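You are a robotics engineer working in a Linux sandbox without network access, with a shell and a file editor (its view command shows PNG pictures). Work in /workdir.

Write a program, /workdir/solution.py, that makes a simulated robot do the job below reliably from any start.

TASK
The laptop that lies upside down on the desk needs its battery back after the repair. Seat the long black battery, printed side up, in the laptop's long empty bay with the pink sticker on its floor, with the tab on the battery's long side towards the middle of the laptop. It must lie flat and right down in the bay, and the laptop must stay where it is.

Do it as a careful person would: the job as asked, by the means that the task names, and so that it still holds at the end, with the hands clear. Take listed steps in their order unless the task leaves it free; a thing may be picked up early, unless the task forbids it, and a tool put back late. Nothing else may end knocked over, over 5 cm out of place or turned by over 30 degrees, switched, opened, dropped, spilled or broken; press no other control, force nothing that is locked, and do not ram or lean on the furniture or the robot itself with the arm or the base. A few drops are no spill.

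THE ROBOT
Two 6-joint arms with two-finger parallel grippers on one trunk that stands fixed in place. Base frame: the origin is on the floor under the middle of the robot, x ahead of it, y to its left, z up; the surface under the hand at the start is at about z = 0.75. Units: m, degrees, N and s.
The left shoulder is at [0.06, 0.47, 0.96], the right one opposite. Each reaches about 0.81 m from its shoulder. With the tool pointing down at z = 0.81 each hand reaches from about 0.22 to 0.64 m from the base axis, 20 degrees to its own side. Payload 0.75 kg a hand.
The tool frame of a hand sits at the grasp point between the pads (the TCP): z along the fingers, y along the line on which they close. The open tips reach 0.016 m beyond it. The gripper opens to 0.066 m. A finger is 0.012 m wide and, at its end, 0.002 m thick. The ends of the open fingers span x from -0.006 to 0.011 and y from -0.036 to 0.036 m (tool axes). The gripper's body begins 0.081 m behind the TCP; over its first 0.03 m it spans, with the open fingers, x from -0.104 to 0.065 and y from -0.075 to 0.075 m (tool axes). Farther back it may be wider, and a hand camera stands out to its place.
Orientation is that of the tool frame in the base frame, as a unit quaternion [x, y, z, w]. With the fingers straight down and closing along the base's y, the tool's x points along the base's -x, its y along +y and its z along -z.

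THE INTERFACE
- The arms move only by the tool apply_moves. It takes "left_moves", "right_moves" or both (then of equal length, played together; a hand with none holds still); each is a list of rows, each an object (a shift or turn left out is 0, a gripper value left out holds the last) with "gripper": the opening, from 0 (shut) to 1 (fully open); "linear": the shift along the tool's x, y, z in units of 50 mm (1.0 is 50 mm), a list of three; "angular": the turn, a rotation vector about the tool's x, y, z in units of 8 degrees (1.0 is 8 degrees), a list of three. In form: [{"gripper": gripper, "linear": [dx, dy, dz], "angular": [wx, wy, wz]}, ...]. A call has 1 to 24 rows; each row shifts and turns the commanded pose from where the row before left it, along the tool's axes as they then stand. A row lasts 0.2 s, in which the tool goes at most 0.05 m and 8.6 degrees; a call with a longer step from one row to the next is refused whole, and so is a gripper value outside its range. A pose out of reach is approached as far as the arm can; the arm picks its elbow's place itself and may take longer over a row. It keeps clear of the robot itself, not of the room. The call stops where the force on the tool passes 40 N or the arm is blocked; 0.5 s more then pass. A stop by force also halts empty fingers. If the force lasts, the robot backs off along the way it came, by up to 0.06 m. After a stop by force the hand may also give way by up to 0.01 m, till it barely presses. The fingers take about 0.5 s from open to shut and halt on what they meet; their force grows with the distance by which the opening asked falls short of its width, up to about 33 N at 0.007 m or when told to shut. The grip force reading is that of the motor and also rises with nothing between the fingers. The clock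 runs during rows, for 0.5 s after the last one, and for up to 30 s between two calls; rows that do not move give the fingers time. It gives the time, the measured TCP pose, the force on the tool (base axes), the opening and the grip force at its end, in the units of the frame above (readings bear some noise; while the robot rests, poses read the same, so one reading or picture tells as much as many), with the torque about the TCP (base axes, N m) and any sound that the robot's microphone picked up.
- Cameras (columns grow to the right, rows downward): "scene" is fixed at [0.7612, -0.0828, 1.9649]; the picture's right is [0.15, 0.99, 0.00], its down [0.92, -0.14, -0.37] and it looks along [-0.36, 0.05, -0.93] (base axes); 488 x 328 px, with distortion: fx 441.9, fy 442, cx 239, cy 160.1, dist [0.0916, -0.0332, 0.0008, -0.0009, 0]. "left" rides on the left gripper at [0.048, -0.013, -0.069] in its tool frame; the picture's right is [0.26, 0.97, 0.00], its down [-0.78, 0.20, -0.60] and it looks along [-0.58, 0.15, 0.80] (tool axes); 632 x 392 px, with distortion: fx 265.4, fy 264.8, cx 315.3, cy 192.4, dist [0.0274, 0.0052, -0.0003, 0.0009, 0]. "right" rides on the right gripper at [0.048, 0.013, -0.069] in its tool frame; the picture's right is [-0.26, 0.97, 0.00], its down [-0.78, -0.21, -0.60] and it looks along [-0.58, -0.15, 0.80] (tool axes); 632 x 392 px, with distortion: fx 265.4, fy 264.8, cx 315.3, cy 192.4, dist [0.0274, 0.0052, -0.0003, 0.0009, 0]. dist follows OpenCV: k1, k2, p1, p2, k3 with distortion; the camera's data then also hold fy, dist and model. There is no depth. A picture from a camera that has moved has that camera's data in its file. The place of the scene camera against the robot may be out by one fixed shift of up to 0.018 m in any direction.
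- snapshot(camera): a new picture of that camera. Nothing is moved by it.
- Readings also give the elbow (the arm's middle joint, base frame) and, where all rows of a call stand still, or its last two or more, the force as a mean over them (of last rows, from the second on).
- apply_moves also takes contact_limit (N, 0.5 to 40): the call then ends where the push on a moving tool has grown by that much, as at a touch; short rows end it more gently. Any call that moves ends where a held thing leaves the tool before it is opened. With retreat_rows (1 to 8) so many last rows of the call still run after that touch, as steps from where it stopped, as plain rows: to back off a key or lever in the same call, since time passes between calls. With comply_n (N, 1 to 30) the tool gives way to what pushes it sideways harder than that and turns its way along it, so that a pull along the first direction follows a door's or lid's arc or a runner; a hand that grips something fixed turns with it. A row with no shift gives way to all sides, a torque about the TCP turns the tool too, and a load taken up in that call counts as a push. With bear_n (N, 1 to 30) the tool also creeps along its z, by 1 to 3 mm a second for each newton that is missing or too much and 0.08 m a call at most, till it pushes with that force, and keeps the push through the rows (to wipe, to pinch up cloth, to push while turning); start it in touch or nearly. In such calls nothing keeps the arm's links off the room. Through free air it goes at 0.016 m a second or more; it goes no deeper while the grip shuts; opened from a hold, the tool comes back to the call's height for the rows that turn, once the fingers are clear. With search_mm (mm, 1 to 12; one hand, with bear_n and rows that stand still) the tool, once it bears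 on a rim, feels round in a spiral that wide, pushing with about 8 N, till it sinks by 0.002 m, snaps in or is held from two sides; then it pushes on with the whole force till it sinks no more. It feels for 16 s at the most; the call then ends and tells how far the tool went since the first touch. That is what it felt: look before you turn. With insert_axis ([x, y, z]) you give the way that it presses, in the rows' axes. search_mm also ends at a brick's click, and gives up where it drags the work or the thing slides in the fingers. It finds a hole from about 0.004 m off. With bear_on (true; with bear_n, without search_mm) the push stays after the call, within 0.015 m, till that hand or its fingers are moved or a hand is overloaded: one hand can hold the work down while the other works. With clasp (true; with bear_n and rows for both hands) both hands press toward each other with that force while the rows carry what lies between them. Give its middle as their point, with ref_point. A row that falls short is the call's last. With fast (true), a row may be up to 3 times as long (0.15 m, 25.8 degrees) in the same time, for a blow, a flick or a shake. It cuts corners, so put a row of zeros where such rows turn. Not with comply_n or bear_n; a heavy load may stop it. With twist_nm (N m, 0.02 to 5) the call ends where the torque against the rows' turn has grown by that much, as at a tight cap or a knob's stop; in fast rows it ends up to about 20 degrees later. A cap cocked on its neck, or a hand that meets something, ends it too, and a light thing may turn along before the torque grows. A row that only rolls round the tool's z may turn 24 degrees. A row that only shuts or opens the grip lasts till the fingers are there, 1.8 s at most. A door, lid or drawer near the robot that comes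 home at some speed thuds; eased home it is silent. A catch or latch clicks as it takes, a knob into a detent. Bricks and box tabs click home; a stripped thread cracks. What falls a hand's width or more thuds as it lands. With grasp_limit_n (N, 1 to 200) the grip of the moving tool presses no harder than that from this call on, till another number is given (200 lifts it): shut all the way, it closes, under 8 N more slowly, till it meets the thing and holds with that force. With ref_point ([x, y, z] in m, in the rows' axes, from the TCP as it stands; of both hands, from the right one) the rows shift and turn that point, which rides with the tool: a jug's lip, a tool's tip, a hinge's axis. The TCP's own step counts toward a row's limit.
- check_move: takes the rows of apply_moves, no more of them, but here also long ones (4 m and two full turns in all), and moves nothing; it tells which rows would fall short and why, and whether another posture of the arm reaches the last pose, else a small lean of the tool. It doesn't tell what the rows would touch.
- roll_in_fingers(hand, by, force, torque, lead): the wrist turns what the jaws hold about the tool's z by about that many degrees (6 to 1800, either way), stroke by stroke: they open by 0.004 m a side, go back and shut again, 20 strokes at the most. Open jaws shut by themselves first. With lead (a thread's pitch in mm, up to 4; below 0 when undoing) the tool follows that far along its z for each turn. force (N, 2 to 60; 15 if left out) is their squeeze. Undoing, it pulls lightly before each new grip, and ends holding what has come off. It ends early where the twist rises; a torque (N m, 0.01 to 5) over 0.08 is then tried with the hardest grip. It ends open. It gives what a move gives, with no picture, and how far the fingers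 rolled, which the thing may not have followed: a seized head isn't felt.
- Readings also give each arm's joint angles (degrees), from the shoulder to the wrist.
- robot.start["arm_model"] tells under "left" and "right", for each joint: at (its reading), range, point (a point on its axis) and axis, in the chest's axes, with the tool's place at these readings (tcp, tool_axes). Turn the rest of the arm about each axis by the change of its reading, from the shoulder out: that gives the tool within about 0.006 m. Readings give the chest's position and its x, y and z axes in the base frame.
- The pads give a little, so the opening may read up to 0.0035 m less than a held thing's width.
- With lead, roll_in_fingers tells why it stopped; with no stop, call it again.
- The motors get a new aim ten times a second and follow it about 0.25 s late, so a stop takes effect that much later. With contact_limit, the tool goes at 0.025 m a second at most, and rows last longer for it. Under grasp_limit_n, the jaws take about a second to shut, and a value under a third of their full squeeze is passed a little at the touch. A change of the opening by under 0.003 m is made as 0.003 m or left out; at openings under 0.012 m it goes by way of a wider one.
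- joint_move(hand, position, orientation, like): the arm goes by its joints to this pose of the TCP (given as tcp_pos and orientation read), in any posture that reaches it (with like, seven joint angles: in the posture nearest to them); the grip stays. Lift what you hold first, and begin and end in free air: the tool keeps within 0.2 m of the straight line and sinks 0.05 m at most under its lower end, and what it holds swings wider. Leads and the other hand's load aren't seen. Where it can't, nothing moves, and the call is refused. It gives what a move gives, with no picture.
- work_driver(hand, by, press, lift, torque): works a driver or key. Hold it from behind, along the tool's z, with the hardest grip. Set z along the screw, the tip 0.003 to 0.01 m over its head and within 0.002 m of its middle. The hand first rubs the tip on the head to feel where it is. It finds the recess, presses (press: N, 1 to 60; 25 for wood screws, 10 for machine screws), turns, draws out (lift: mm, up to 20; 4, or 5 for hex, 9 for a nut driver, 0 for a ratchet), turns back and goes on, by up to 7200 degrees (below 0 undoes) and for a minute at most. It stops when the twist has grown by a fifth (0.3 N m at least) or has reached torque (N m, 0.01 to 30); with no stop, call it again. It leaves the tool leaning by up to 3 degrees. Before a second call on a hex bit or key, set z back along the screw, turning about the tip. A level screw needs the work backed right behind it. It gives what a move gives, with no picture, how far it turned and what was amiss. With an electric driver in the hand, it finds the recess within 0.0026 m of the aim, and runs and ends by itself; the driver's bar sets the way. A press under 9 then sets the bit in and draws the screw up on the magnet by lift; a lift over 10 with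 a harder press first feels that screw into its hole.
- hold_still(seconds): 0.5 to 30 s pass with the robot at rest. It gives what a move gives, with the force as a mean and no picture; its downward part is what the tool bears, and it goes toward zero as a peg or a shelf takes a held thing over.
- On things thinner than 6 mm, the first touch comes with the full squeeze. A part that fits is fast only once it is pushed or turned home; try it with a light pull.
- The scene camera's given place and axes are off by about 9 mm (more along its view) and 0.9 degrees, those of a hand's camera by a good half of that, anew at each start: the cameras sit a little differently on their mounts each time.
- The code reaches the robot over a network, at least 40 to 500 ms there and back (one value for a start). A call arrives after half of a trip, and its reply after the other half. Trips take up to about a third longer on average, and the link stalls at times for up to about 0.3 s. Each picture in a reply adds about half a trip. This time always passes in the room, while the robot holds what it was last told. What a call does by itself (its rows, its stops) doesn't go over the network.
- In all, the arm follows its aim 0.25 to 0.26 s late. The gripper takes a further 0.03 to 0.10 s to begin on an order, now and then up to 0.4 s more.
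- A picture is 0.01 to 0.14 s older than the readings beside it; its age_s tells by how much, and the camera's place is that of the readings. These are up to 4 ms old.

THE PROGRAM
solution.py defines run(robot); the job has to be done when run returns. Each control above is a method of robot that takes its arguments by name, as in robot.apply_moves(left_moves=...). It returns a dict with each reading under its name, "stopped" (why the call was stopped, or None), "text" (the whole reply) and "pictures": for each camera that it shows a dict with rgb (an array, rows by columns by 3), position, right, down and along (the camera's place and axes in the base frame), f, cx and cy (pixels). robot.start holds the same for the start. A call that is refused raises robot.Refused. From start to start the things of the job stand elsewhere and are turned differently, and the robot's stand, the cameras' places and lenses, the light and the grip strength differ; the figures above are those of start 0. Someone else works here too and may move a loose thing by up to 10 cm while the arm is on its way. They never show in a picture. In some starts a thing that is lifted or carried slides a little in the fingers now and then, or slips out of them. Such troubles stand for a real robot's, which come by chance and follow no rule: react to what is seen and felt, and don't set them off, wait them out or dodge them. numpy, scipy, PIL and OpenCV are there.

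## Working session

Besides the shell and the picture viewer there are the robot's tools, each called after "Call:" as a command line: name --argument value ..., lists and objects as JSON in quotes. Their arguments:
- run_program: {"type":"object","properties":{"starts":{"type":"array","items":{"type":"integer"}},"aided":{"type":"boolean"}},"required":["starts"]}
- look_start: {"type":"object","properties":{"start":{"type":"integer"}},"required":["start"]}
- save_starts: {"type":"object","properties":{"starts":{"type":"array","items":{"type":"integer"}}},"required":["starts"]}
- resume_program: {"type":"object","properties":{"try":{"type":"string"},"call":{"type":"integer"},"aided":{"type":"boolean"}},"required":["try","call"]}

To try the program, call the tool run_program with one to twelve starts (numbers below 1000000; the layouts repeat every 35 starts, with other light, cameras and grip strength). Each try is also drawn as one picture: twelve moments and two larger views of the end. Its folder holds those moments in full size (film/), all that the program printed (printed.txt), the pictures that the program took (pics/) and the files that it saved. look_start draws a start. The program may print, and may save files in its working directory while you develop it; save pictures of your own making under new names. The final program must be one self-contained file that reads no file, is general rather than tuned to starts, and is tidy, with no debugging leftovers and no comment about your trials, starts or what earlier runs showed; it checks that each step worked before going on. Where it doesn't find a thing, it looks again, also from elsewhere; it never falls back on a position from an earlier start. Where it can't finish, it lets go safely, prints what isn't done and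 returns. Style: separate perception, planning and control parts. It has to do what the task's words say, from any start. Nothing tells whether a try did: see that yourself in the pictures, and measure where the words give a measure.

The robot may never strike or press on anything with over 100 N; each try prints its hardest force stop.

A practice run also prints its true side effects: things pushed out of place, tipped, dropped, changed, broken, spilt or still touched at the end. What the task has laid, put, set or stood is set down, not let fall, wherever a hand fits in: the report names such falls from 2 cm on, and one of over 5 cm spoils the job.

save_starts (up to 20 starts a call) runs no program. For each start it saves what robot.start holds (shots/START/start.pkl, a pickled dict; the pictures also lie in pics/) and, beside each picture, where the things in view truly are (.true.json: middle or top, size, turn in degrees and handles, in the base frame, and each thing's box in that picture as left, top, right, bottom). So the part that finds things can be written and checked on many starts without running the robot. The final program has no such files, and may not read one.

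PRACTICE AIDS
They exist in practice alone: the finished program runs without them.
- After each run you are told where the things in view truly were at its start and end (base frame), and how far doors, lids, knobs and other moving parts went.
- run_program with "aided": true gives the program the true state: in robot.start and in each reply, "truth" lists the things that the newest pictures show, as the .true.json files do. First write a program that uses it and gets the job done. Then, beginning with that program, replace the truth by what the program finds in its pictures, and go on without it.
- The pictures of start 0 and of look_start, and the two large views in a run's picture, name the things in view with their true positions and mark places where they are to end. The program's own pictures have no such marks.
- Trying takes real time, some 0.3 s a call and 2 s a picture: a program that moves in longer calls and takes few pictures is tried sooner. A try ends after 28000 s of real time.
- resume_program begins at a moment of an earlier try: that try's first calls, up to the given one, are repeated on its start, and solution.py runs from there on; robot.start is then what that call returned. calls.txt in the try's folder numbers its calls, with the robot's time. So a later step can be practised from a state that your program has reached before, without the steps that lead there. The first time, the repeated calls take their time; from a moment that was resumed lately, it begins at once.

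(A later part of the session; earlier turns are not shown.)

```bash
cd /workdir && ls && ls runs && wc -l src/*
```

```text
pics
runs
shots
solution.py
src
start0
work
003_start0
004_start0
005_start25
006_start0
007_start0
008_start0
009_start0
010_start0
011_start0
011_start11
   94 src/00_head.py
  205 src/10_models.py
  303 src/20_perception.py
  232 src/30_control.py
  200 src/40_planning.py
  341 src/50_job.py
 1375 total
```

```bash
cd /workdir && cat src/00_head.py src/10_models.py src/20_perception.py
```

```text
"""Seat a laptop's battery in its bay with a two-armed robot.

The bolt of the battery lock juts into the bay, so the battery can't drop in
flat.  It is lowered tipped, tab side first and clear of the bolt, and is then
pushed forward: its pocket slips over the bolt and its back edge drops home.

The parts, in order: geometry, models of the things, perception, control,
planning, and the job itself.  Lengths are metres unless marked mm.  A pose is
a 4x4 matrix; "a_in_b" takes points from frame a to frame b.
"""
from contextlib import suppress
from dataclasses import dataclass
from itertools import product

import cv2
import numpy as np
from scipy.spatial.transform import Rotation

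MM = 0.001


# =============================================================================
# Geometry
# =============================================================================

def pose(position=(0, 0, 0), rotation=np.eye(3)):
    matrix = np.eye(4)
    matrix[:3, :3], matrix[:3, 3] = rotation, position
    return matrix


def turn(axis, degrees):
    return pose(rotation=Rotation.from_euler(axis, degrees, degrees=True).as_matrix())


def flat_pose(x, y, z, yaw):
    return pose((x, y, z)) @ turn("z", yaw)


def twist_pose(twist):
    """The pose for a shift and a rotation vector, given as six numbers."""
    return pose(twist[:3], Rotation.from_rotvec(twist[3:]).as_matrix())


def rotation_vector(rotation):
    return Rotation.from_matrix(rotation[:3, :3]).as_rotvec()


def inverse(matrix):
    return pose(-matrix[:3, :3].T @ matrix[:3, 3], matrix[:3, :3].T)


def transform(matrix, points):
    return np.asarray(points) @ matrix[:3, :3].T + matrix[:3, 3]


def yaw_of(matrix):
    """Heading in degrees, taken from the y axis (the long way of battery and bay)."""
    return np.degrees(np.arctan2(-matrix[0, 1], matrix[1, 1]))


def tilt_of(matrix):
    return np.degrees(np.arccos(np.clip(matrix[2, 2], -1, 1)))


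def raised(matrix, height):
    return pose((0, 0, height)) @ matrix


def difference(target, start):
    """Shift and rotation vector from one pose to another, in their common frame."""
    return np.r_[target[:3, 3] - start[:3, 3], rotation_vector(target[:3, :3] @ start[:3, :3].T)]


def displaced(start, change):
    """The converse of difference()."""
    return pose(start[:3, 3] + change[:3], twist_pose(change)[:3, :3] @ start[:3, :3])


def is_near(one, other, tolerance):
    """Whether two poses agree within `tolerance`, and within about 0.7 degrees for each mm of it."""
    gap = difference(one, other)
    return np.linalg.norm(gap[:3]) < tolerance and np.linalg.norm(gap[3:]) < 12 * tolerance


def turned_about(pivot, rotation):
    """The motion that turns things about a point by a rotation vector."""
    return pose(pivot) @ twist_pose(np.r_[0, 0, 0, rotation]) @ pose(-np.asarray(pivot))


def box_corners(xs, ys, zs):
    return np.array(list(product(xs, ys, zs)), float)


# =============================================================================
# Models of the things
# =============================================================================
# Battery frame: origin in the middle of the body's printed face, x towards the
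# tab, y along the body, z up.  Bay frame: origin in the middle of the bay's
# rim, x towards the laptop's middle, y along the bay, z up.  The two frames
# are parallel when the battery is seated.

DESK_HEIGHT = 0.75
BATTERY_THICKNESS = 18 * MM
BATTERY_X = (-22.5 * MM, 33.5 * MM)             # back edge to the tab's face
BATTERY_Y = (-104.5 * MM, 104.5 * MM)
BODY_X = (-22.5 * MM, 22.5 * MM)
TAB_Y, TAB_Z = (-56 * MM, 30 * MM), (-11.5 * MM, -4.5 * MM)
BAY_X, BAY_DEPTH = (-23.5 * MM, 23.5 * MM), 15 * MM
BOLT_TIP_X, BOLT_TOP_Z = 17.3 * MM, -3 * MM     # the lock's bolt, at the bay's +y end
LAPTOP_HEIGHT = 31 * MM
LAPTOP_X = (-33 * MM, 213 * MM)
LAPTOP_Y = (-130 * MM, 210 * MM)
SEATED = pose((0, 0, BATTERY_THICKNESS - BAY_DEPTH))

# Outline of one finger in the tool frame, y counted outwards from its pad: up
# the outer edge to the tip, across the tip, and down the inner edge.
FINGER_OUTLINE = np.array([(16.1, 15.5, -19.3), (8.5, 0.4, 16.8),
                           (-1.3, -0.1, 15.6), (-15.0, 3.7, -22.9)]) * MM
FINGERTIPS = np.array([3.6, 0, 16.2]) * MM      # midway between the two tips

# The battery's lettering, 0.8 mm a character, from dark " " to white "@".
LETTERING_SHADES = " .:-=+*#%@"
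LETTERING_CORNER_MM = (12.8, 67.2)
LETTERING_PITCH_MM = 0.8
LETTERING = """
             ..     ..                                                     .      ..
      =+-   :%=     =%:                                           .+-     =#:     *#.
     :%%#   :%=     =%:                                           :%=     ..      ..
     =%+%:  :%= .=*=+%: .=*+: -+.  =+..+*+:  +--++:  .+*=.        :%=     :+.     =+. .=**-  -+:+*-
    .#*.%+  :%= +%**%%: *%+*%:=%- .%*.#%=##..%#*+%* .##=#*        :%=     =%:    .*%..#%*#@= +@#*%%:
    :%- *#. :%=.##. *%::%+.:%+.%* -%-.-:.=%-.##. *#.=%- -%-       :%=     =%:  .  *%.=@= .##.+@- =@=
    +%*+#%: :%=.%*  =%:-%%%%%* *#.*#..+##%%-.#*  +%.+%###%=       :%=     =%:-%%*.*%.+%-  *%.+%: -@=
   .#%###%+ :%=.%*  +%::%+:::. -%-#+ -%+.=%-.#*  +%.=%-:::.       :%=     =%::++=.*%.+@-  #%.+%: -@=
   -%=   *%.:%= #%-:#%:.%#.:*- .##%: =%=:#%=.#*  +%.-%+.=*:       :%*----.=%:     *%.-%*:-%* +%: -@=
   +%:   =%-:%= -%%#*%- -#%%*.  +%#  .#%#=#%-#*  +#. =%%%+        :%%%%%%:=%:     *#. =%%%*: +%: -%=
          .  .   ... .   ...     .     .. .. .    .   ...          ......  .      ..   .:.   ..   .





   :=    =:      -=    .=    =        .=    =: .=+=  -++:              --  .=            -: .=+=.   =.  =.  =:+
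  :=+.  ==-     -=+     +.  :+        +*   :*- =-.=-.+.:+    ..:..:.  .++  .=.:.        :*- =- =-   +: :#: .+:+::.
    +.   :-      .+     -=  =:       --+  .=-- +. :=--  =.   +=-*-=+  ---: .*=-+       .==- =- =-   -= -== -=.*==*
    +.   --      .+     .+ .+       :=.+  =:-- +. .+--  =:   +. +. +. +..= .+. +.      =.-- :*+*.   :+ =:+.+:.+. +.
    +.   --      .+      =:--       +::*:-=:==.+. :=--  =:   +. +  +.:*++*..+. +.     -=.==.+: -=    +-= =-+..+. +.
    +.   --      .+      .++.      .==+*=-==*+:+: --:= .+.   +. +  +.=:..-=.+  +.     -==**:+. :=    =*- -+= .+  +.
  -+#+-.+**+.-- =+#+:     +=          .+.   -- :+++. +++-    +. +  +:+   .+:=  =.        -- -+=+:    :#: .#- .+  +.
  ..... ....    ....                   .        ..    ..     .  .  . .    .               .  .:.      .   .   .  .

  =++=.                .                 :-       =.           .
  =. -= -=-   --=..==::+.  :=-.--:. :.-=::==-     ===: -=: -=-.+-   --:.--   --: ---..==..---
  =.  +:- =.  +.:-=:.+:-   =.:.+.-: =:=.::= +.    =:.=--.+.:.=.=.  --.=:+.  --.=.+.--=::=-=.=
  =. .+-: -:  = :-=. =:-  .=  .= -: =.=+-:- =.    =..==+==.==+:=.  -: =:=   =. =:= :=+==--: =
  =:.=-:- =.  = :-=: +:-   = ::= :- +.. +:- =..   =..=-- ::= =:=.  -: =:=   --.=.+.--=...-- =
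  -==:  -=-   - .:.==: =.  :=-.: .=--.==-.: : =.  :. : -=- ==----   -=:.:    ==:.+==.:==.:: :
                                              .                                 .=
"""


class Layer:
    """A flat drawing in mm at one height of a thing.

    Each point has a shade (0 black, 1 white), tells whether that shade is
    known, and how far it covers the layers below.
    """
    PITCH = 0.25

    def __init__(self, z, xs, ys, shade, cover=1.0):
        self.z, self.origin = z * MM, np.array([xs[0], ys[0]]) * MM
        self.x = np.arange(xs[0], xs[1], self.PITCH, dtype=np.float32)[:, None]
        self.y = np.arange(ys[0], ys[1], self.PITCH, dtype=np.float32)[None, :]
        self.image = np.empty((self.x.size, self.y.size, 3), np.float32)
        self.image[:] = (shade, 1.0, cover)
        self._softened = {}

    def _paint(self, xs, ys, distance, shade=None, known=1.0, cover=1.0):
        rows = slice(*np.searchsorted(self.x[:, 0], (xs[0] - 1, xs[1] + 1)))
        columns = slice(*np.searchsorted(self.y[0], (ys[0] - 1, ys[1] + 1)))
        share = np.clip(0.5 - distance(self.x[rows], self.y[:, columns]) / self.PITCH, 0, 1)
        for channel, value in enumerate((shade, known, cover)):
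            if value is not None:
                window = self.image[rows, columns, channel]
                window += share * (value - window)

    def box(self, xs, ys, shade=None, **kind):
        self._paint(xs, ys, lambda x, y: np.maximum(np.maximum(xs[0] - x, x - xs[1]),
                                                    np.maximum(ys[0] - y, y - ys[1])), shade, **kind)

    def spot(self, x, y, half_x, half_y, shade):
        self.box((x - half_x, x + half_x), (y - half_y, y + half_y), shade)

    def disc(self, cx, cy, radius, shade):
        self._paint((cx - radius, cx + radius), (cy - radius, cy + radius),
                    lambda x, y: np.hypot(x - cx, y - cy) - radius, shade)

    def taper(self, xs, first_ys, last_ys, shade):
        def distance(x, y):
            low, high = (np.interp(x, xs, ends) for ends in zip(first_ys, last_ys))
            return np.maximum(np.maximum(xs[0] - x, x - xs[1]), np.maximum(low - y, y - high))
        self._paint(xs, (min(first_ys + last_ys), max(first_ys + last_ys)), distance, shade)

    def sample(self, points, blur):
        """Shade, known and cover at these points (m), blurred by about `blur` (m)."""
        level = max(0, round(2 * np.log2(blur / MM / self.PITCH)))
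        if level not in self._softened:
            self._softened[level] = cv2.GaussianBlur(self.image, (0, 0), 2 ** (level / 2))
        index = ((points[..., :2] - self.origin) / (self.PITCH * MM)).astype(np.float32)
        return cv2.remap(self._softened[level], index[..., 1], index[..., 0], cv2.INTER_LINEAR)


def draw_battery():
    top = Layer(0, (-20, 20), (-102, 102), 0.24)
    top.box((-16, 16), (-70, 70), 0.2)
    lines = LETTERING.strip("\n").split("\n")
    width = max(map(len, lines))
    white = np.array([[LETTERING_SHADES.index(c) for c in line.ljust(width)] for line in lines], np.float32)
    rows, columns = np.broadcast_arrays((LETTERING_CORNER_MM[0] - top.x) / LETTERING_PITCH_MM - 0.5,
                                        (LETTERING_CORNER_MM[1] - top.y) / LETTERING_PITCH_MM - 0.5)
    top.image[..., 0] += 0.08 * cv2.remap(white, columns.copy(), rows.copy(), cv2.INTER_CUBIC)
    return [top]


def draw_laptop():
    """The underside's landmarks, from the lowest layer up."""
    shell, dark, white = 0.32, 0.08, 0.92

    floor = Layer(-15, (-60, 70), (-150, 150), dark)
    floor.box((-23.5, 23.5), (-106, 106), 0.16)
    floor.box((-15, -4.3), (-66.6, -23.2), 0.6)                 # pink sticker
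    floor.box((-13.6, -8.7), (-64, -27), 0.45)
    floor.disc(5.6, -92.3, 6.3, 0.65)                           # inspection dot

    frame = Layer(-1.6, (36, 134), (-22, 64), 0.27)             # around the memory module
    frame.box((43, 126), (-1, 52), 0.16)
    for xs, ys in (((39.5, 44.5), (-15, 4)), ((39.5, 44.5), (6, 44)), ((52, 90), (-9, -3)),
                   ((46, 120), (-2.5, 3.5)), ((52, 117), (51.5, 57)), ((125.5, 128), (4, 46))):
        frame.box(xs, ys, white)
    for y in (0, 10, 25, 40):
        frame.disc(42, y, 1.1, 0.27)
    for y in (-7.5, 17.5, 32.5):
        frame.spot(42, y, 0.65, 2, 0.27)
    for y, first, count in ((-6, 56, 5), (0.5, 50, 9), (54.25, 56, 8)):
        for k in range(0, count, 2):
            frame.disc(first + 7.5 * k, y, 1.1, 0.2)
        for k in range(1, count, 2):
            frame.spot(first + 7.5 * k, y, 2, 0.7, 0.2)
    for x in (46, 122):
        frame.disc(x, 54.5, 2.4, 0.75)
        frame.disc(x, 54.5, 1.0, 0.27)
    for x in (62, 76):
        frame.spot(x, -12.8, 2.9, 2.3, dark)
    frame.box((47.5, 123), (5, 49), 0.3, known=0)               # module under loose wires: rough only
    frame.box((52, 119), (6.5, 21), 0.72, known=0)
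    frame.box((57, 99), (28, 44), 0.8, known=0)
    frame.box((45, 55), (-2, 6), known=0)

    top = Layer(0, (-80, 134), (-170, 204), shell)
    top.box((-80, -28.5), (-170, 204), known=0)                 # the desk beyond the laptop's edges
    top.box((-80, 134), (-170, -124), known=0)
    top.box((-23.5, 23.5), (-106, 106), cover=0)                # bay
    top.box((23, 34.5), (-58, 32), 0.14)                        # notch for the tab
    top.box((24, 39), (0, 22), known=0)
    top.box((39, 129), (-17, 57.5), cover=0)
    top.taper((78, 110), (-22, -18), (-25.5, -17.5), 0.75)      # stickers
    top.box((74, 106), (59, 63.7), 0.7)
    top.box((105, 122), (-88, -38), 0.8)
    top.box((108.8, 112), (-85.5, -61), 0.6)
    top.box((115.3, 118.3), (-85.5, -59), 0.55)
    for x, y in ((79.3, -71.5), (79.3, -63), (79.3, -45.2), (87, -80), (94.5, -80), (94.5, -71.5)):
        top.disc(x, y, 3.4, 0.5)                                # round symbols
        top.disc(x, y, 2.8, shell + 0.03)
    for x, y in ((79.3, -80), (79.3, -54.5), (87, -71.5)):
        top.spot(x, y, 3.3, 3.4, 0.5)                           # square symbols
        top.spot(x, y, 2.7, 2.8, shell + 0.03)
    for x, y in ((50, 72), (119, 67), (43, 128.3)):
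        top.disc(x, y, 2.8, dark)                               # screw holes
    for offset in 3.9 * np.arange(-6, 7):                       # fan grille
        outer, inner = np.sqrt(26 ** 2 - offset ** 2), np.sqrt(max(11 ** 2 - offset ** 2, 2.2 ** 2))
        for side in (-1, 1):
            top.spot(14.8 + offset, 164.5 + side * (outer + inner) / 2, 0.95, (outer - inner) / 2, dark)
    top.box((82, 112), (73, 103), known=0)                      # small print, raised vent
    top.box((52, 135), (130, 205), known=0)
    return [floor, frame, top]


@dataclass
class Model:
    layers: list
    height: float       # of its origin when it lies on the desk
    window: tuple       # x and y range of the part that tells it from other things
    least_marks: int    # matched patches that it takes to believe a fit


BATTERY = Model(draw_battery(), DESK_HEIGHT + BATTERY_THICKNESS, ((-0.018, 0.018), (-0.09, 0.09)), 5)
LAPTOP = Model(draw_laptop(), DESK_HEIGHT + LAPTOP_HEIGHT, ((0.026, 0.132), (-0.1, 0.09)), 10)


# =============================================================================
# Perception
# =============================================================================

class View:
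    """One picture with its lens and the camera's pose as the robot reports it."""
    _ray_tables = {}

    def __init__(self, picture):
        self.rgb = np.asarray(picture["rgb"], np.uint8)
        self.grey = cv2.GaussianBlur(self.rgb.astype(np.float32).mean(2) / 255, (0, 0), 0.6)
        self.focal = float(picture["f"])
        self.lens = np.array([[self.focal, 0, picture["cx"]],
                              [0, picture.get("fy", self.focal), picture["cy"]], [0, 0, 1.0]])
        self.distortion = np.array(picture.get("dist", np.zeros(5)), float)
        axes = np.column_stack([picture["right"], picture["down"], picture["along"]])
        self.pose = pose(picture["position"], Rotation.from_matrix(axes).as_matrix())
        self.clear = np.ones(self.grey.shape, np.uint8)         # 0 where something is known to be in the way

    def project(self, points):
        """Pixels of points given in the camera's frame."""
        depth = np.maximum(points[..., 2], 1e-4)
        x, y = points[..., 0] / depth, points[..., 1] / depth
        k1, k2, p1, p2, k3 = self.distortion
        r2 = np.minimum(x * x + y * y, 2.5)
        radial = 1 + r2 * (k1 + r2 * (k2 + r2 * k3))
        u = x * radial + 2 * p1 * x * y + p2 * (r2 + 2 * x * x)
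        v = y * radial + 2 * p2 * x * y + p1 * (r2 + 2 * y * y)
        return np.stack([u, v], -1) * self.lens.diagonal()[:2] + self.lens[:2, 2]

    def rays(self):
        """The direction of each pixel in the camera's frame, with unit depth."""
        key = (self.grey.shape, self.lens.tobytes(), self.distortion.tobytes())
        if key not in self._ray_tables:
            pixels = np.indices(self.grey.shape)[::-1].reshape(2, -1).T.astype(float)
            flat = cv2.undistortPoints(pixels[:, None], self.lens, self.distortion)[:, 0]
            table = np.column_stack([flat, np.ones(len(flat))]).astype(np.float32)
            self._ray_tables[key] = table.reshape(*self.grey.shape, 3)
        return self._ray_tables[key]

    def sample(self, image, points):
        """Values of `image` at points given in the camera's frame; 0 outside the picture."""
        pixels = np.clip(self.project(points), -1e4, 1e4).astype(np.float32)
        return cv2.remap(image, pixels[..., 0], pixels[..., 1], cv2.INTER_LINEAR)

    def region(self, points, margin):
        """Mask of the convex outline of points given in the camera's frame, grown by `margin` pixels."""
        pixels = np.clip(self.project(points[points[:, 2] > 0.005]), -5e3, 5e3).astype(np.int32)
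        mask = np.zeros_like(self.clear)
        if len(pixels) > 2:
            outline = cv2.convexHull(pixels)
            cv2.fillConvexPoly(mask, outline, 1)
            cv2.polylines(mask, [outline], True, 1, 2 * margin + 1)
        return mask > 0


# ----- The hand in its own camera --------------------------------------------

def finger_outlines(opening):
    outline = FINGER_OUTLINE + (0, opening / 2, 0)
    return outline, outline * (1, -1, 1)


def hide_fingers(view, tool_in_camera, opening, margin):
    for outer, tip, other_tip, inner in finger_outlines(opening):
        wedge = np.array([tip, other_tip, tip + 2.2 * (outer - tip), other_tip + 2.4 * (inner - other_tip)])
        view.clear[view.region(transform(tool_in_camera, wedge), margin)] = 0


def edge_directions(view):
    """A structure tensor for each pixel that saturates, so faint edges count as well."""
    logarithm = cv2.GaussianBlur(np.log(view.rgb.astype(np.float32) + 12), (0, 0), 1.0)
    gx, gy = (cv2.Sobel(logarithm, cv2.CV_32F, *order) / 8 for order in ((1, 0), (0, 1)))
    tensor = np.dstack([(gx * gx).sum(2), (gx * gy).sum(2), (gy * gy).sum(2)])
    return tensor / (tensor[..., :1] + tensor[..., 2:] + 0.04 ** 2)


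def locate_fingers(views, nominal, opening):
    """The tool's true pose in the hand camera, from the fingers' outlines in these views."""
    view, points, ahead = views[0], [], []
    for outline in finger_outlines(opening):
        for start, end, count in zip(outline, outline[1:], (14, 5, 14)):
            shares = (np.arange(count)[:, None] + 0.7) / (count + 0.4)
            points.append(start + shares * (end - start))
            ahead.append(start + (shares + 0.01) * (end - start))
    points, ahead = transform(nominal, np.vstack(points)), transform(nominal, np.vstack(ahead))
    along = view.project(ahead) - view.project(points)
    tx, ty = (along / np.linalg.norm(along, axis=1, keepdims=True)).T
    across = 1.5 * np.column_stack([ty * ty, -2 * tx * ty, tx * tx]) - (0.5, 0, 0.5)
    edges = np.mean([edge_directions(each) for each in views], axis=0)
    shift = np.zeros(3)
    for blur, reach, step in ((2.5, 18 * MM, 1.2 * MM), (1.0, 1.8 * MM, 0.3 * MM)):
        steps = np.arange(-reach, reach + step / 2, step)
        shifts = shift + box_corners(steps, steps, steps)
        found = view.sample(cv2.GaussianBlur(edges, (0, 0), blur), points + shifts[:, None])
        shift = shifts[(found * across).sum((1, 2)).argmax()]
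    return pose(shift) @ nominal


# ----- Rough search on the desk's plane --------------------------------------

def plane_grid(xs, ys, z, pitch):
    x, y = np.meshgrid(np.arange(*xs, pitch), np.arange(*ys, pitch), indexing="ij")
    return np.dstack([x, y, np.full_like(x, z)])


def composite(model, hits, blur):
    """Shade, known share and visible point, from where the lines of sight hit each layer."""
    look, seen = np.zeros((*hits[0].shape[:2], 2), np.float32), hits[0].copy()
    for layer, points in zip(model.layers, hits):
        drawn = layer.sample(points, blur)
        look += drawn[..., 2:] * (drawn[..., :2] - look)
        covered = drawn[..., 2] > 0.5
        seen[covered] = points[covered]
    return look[..., 0], look[..., 1], seen


def search_plane(view, model, centre, radius, pitch, count, lift=0):
    """The likeliest flat poses of a thing around `centre` (x, y), `lift` above the desk.

    Returns (score, pose) pairs, best first.
    """
    height = model.height + lift
    grid = plane_grid(*model.window, 0, pitch)
    template = composite(model, [grid] * len(model.layers), 0.6 * pitch)[0].copy()
    half = radius + np.linalg.norm(grid[..., :2], axis=2).max()
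    plane = plane_grid((centre[0] - half, centre[0] + half), (centre[1] - half, centre[1] + half), height, pitch)
    points = transform(inverse(view.pose), plane)
    footprint = np.linalg.norm(view.pose[:3, 3] - (*centre, height)) / view.focal
    soft = cv2.GaussianBlur(view.grey, (0, 0), max(0.3, 0.5 * pitch / footprint))
    clear = view.sample(view.clear, points) > 0
    top_view = view.sample(soft, points)
    fill = cv2.blur(top_view * clear, (31, 31)) / (cv2.blur(clear.astype(np.float32), (31, 31)) + 1e-3)
    top_view = np.where(clear, top_view, fill).astype(np.float32)

    peaks = []
    for yaw in range(0, 360, 4):
        rotation = turn("z", yaw)[:2, :2]
        xs, ys = (np.array(span) + (-radius, radius) for span in model.window)
        corner = (rotation @ (xs[0], ys[0]) + half) / pitch
        size = (int(np.ptp(ys) / pitch), int(np.ptp(xs) / pitch))
        turned = cv2.warpAffine(top_view, np.column_stack([rotation[::-1, ::-1], corner[::-1]]), size,
                                flags=cv2.INTER_LINEAR | cv2.WARP_INVERSE_MAP)
        scores = contrast_match(turned, template)
        for _ in range(count):
            _, score, _, (column, row) = cv2.minMaxLoc(scores)
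            x, y = centre + rotation @ (np.array([row, column]) * pitch - radius)
            peaks.append((score, flat_pose(x, y, height, yaw)))
            cv2.circle(scores, (column, row), int(0.04 / pitch), -1, -1)

    best = []
    for score, found in sorted(peaks, key=lambda peak: -peak[0]):
        gaps = [difference(found, other) for _, other in best]
        if all(np.linalg.norm(gap[:2]) > 0.04 or abs(gap[5]) > 1 for gap in gaps):
            best.append((score, found))
            if len(best) == count:
                break
    return best


def contrast_match(image, template):
    """Normalised correlation that also wants the picture to have a fair part of the template's contrast."""
    rows, columns = template.shape
    product = cv2.matchTemplate(image, template - template.mean(), cv2.TM_CCORR) / template.size
    mean, square = (cv2.blur(each, (columns, rows), anchor=(0, 0))[:product.shape[0], :product.shape[1]]
                    for each in (image, image * image))
    return product / (template.std() * np.sqrt(np.maximum(square - mean * mean, 0) + 0.1 * template.var()))


# ----- Exact pose: draw the model, match it patch by patch, solve -------------

@dataclass
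class Fit:
    in_camera: np.ndarray
    marks: int          # patches that agree with the pose
    share: float        # their part of all patches that should be visible


def render(view, model, in_camera):
    camera = inverse(in_camera).astype(np.float32)
    rays = view.rays() @ camera[:3, :3].T
    descent = np.minimum(rays[..., 2:], -0.05)
    hits = [camera[:3, 3] + rays * ((layer.z - camera[2, 3]) / descent) for layer in model.layers]
    shade, known, seen = composite(model, hits, 0.45 * np.linalg.norm(camera[:3, 3]) / view.focal)
    steep = rays[..., 2] < -0.3 * np.linalg.norm(rays, axis=2)
    return cv2.GaussianBlur(shade, (0, 0), 0.6), (known > 0.9) & steep & (view.clear > 0), seen


def match_patches(view, model, in_camera, reach):
    """Model points, the pixels where they are found, the weights of those, and how many were tried."""
    shade, usable, seen = render(view, model, in_camera)
    gy, gx = np.gradient(shade)
    inner = cv2.erode(usable.astype(np.uint8), np.ones((3, 3)))
    slope = np.dstack([gx, gy]) * inner[..., None]
    energy = (slope ** 2).sum(2)
    size = 21 if reach < 8 else 31
    stride = 14 if reach < 8 else 16
    grey = cv2.copyMakeBorder(view.grey, *[reach] * 4, cv2.BORDER_REPLICATE)
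    points, pixels, weights, tried = [], [], [], 0
    for row in range(0, shade.shape[0] - size, stride):
        for column in range(0, shade.shape[1] - size, stride):
            patch = np.s_[row:row + size, column:column + size]
            if energy[patch].sum() < 0.05 or usable[patch].mean() < 0.5:
                continue
            tried += 1
            scores = cv2.matchTemplate(grey[row:row + size + 2 * reach, column:column + size + 2 * reach],
                                       shade[patch], cv2.TM_CCOEFF_NORMED, mask=usable[patch].astype(np.uint8))
            score, shift = peak_of(np.nan_to_num(scores, nan=0, posinf=0, neginf=0))
            if score < 0.65:
                continue
            gradients = slope[patch].reshape(-1, 2)
            strengths, directions = np.linalg.eigh(gradients.T @ gradients)
            firmness = np.sqrt(np.maximum(strengths / strengths[1] - 0.08, 0) * min(1, strengths[1] / 0.3))
            point = (seen[patch] * energy[patch][..., None]).sum((0, 1)) / energy[patch].sum()
            points.append(point)
            pixels.append(view.project(transform(in_camera, point)) + shift)
            weights.append(score ** 2 * firmness[:, None] * directions.T)
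    return np.array(points), np.array(pixels), np.array(weights), tried


def peak_of(scores):
    """Height of the best score and its offset from the middle, to a fraction of a pixel."""
    reach = len(scores) // 2
    offsets = np.indices(scores.shape) - reach
    nearest = scores - 0.02 * (offsets ** 2).sum(0) / reach ** 2
    row, column = np.unravel_index(nearest.argmax(), scores.shape)
    if not (0 < row < 2 * reach and 0 < column < 2 * reach):
        return 0.0, np.zeros(2)
    s = scores[row - 1:row + 2, column - 1:column + 2]
    mixed = (s[0, 0] + s[2, 2] - s[0, 2] - s[2, 0]) / 4
    curvature = -np.array([[s[1, 0] - 2 * s[1, 1] + s[1, 2], mixed], [mixed, s[0, 1] - 2 * s[1, 1] + s[2, 1]]])
    rise = np.array([s[1, 2] - s[1, 0], s[2, 1] - s[0, 1]]) / 2
    fraction = np.linalg.pinv(curvature, 0.05) @ rise
    return s[1, 1], np.array([column, row]) - reach + np.clip(fraction, -1, 1)


def solve_pose(view, start, prior, points, pixels, weights, reach):
    """The pose that best explains the matches, ignoring stray ones, and each match's miss in pixels."""
    def misses(in_camera):
        return np.einsum("nij,nj->ni", weights, view.project(transform(in_camera, points)) - pixels)

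    prior_weight = np.diag(1 / np.array([0.03, 0.03, 0.02, 0.08, 0.08, 0.2]) ** 2)
    in_camera = start
    for scale in np.geomspace(reach, max(0.25, reach / 10), 10):
        miss = misses(in_camera)
        jacobian = np.dstack([misses(in_camera @ twist_pose(1e-6 * axis)) - miss for axis in np.eye(6)]) / 1e-6
        trust = 1 / (1 + (miss ** 2).sum(1) / scale ** 2) ** 2 / scale ** 2
        drift = difference(inverse(prior) @ in_camera, np.eye(4))
        normal = np.einsum("n,nij,nik->jk", trust, jacobian, jacobian) + prior_weight
        pull = np.einsum("n,nij,ni->j", trust, jacobian, miss) + prior_weight @ drift
        in_camera = in_camera @ twist_pose(-np.linalg.solve(normal, pull))
    return in_camera, np.linalg.norm(misses(in_camera), axis=1)


def fit_model(view, model, guess, reaches=(16, 10, 4, 3)):
    """Refine a guess of the thing's pose in the camera; None if the picture doesn't bear it out."""
    in_camera = guess
    for reach in reaches:
        points, pixels, weights, tried = match_patches(view, model, in_camera, reach)
        if len(points) < model.least_marks:
            return None
        in_camera, miss = solve_pose(view, in_camera, guess, points, pixels, weights, reach)
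    marks = int((miss < 0.5).sum())
    fit = Fit(in_camera, marks, marks / tried)
    return fit if marks >= model.least_marks and fit.share > 0.35 else None


def find_near(view, model, guess):
    """Fit a thing that should be at or near `guess` (base frame), on the desk or on top of something."""
    to_camera = inverse(view.pose)
    fit = fit_model(view, model, to_camera @ guess)
    if fit:
        return fit
    for lift in (0, LAPTOP_HEIGHT, LAPTOP_HEIGHT / 2):
        for score, rough in search_plane(view, model, guess[:2, 3], 0.14, 1.5 * MM, 2, lift):
            fit = fit_model(view, model, to_camera @ rough) if score > 0.5 else None
            if fit:
                return fit
    return None


def find_held(view, guess):
    """Fit the battery between the fingers, where it may have slid or pivoted since `guess`."""
    fit = fit_model(view, BATTERY, guess, (10, 4, 3))
    for pivot in (0, 10, -10, 20, -20):
        fit = fit or fit_model(view, BATTERY, guess @ turn("x", pivot), (24, 16, 10, 4, 3))
    return fit


def hide_battery(view, in_camera, margin=3):
    for xs, ys, zs in ((BODY_X, BATTERY_Y, (-BATTERY_THICKNESS, 0)), (BATTERY_X, TAB_Y, TAB_Z)):
        view.clear[view.region(transform(in_camera, box_corners(xs, np.linspace(*ys, 12), zs)), margin)] = 0


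def is_bare(view, spot):
    """Whether the desk shows no edge, its own or another thing's, where a battery at `spot` would lie."""
    pitch = 2 * MM
    area = plane_grid(np.add(BATTERY_X, (-0.015, 0.015)), np.add(BATTERY_Y, (-0.01, 0.01)), -BATTERY_THICKNESS, pitch)
    points = transform(inverse(view.pose) @ spot, area)
    seen = cv2.erode(view.sample(view.clear, points), np.ones((3, 3))) > 0
    colour = view.sample(cv2.GaussianBlur(np.log(view.rgb.astype(np.float32) + 20), (0, 0), 1.5), points)
    steps = np.linalg.norm(np.gradient(colour, axis=(0, 1)), axis=0).max(2)
    return (steps[seen] > 0.12).sum() < 12
```

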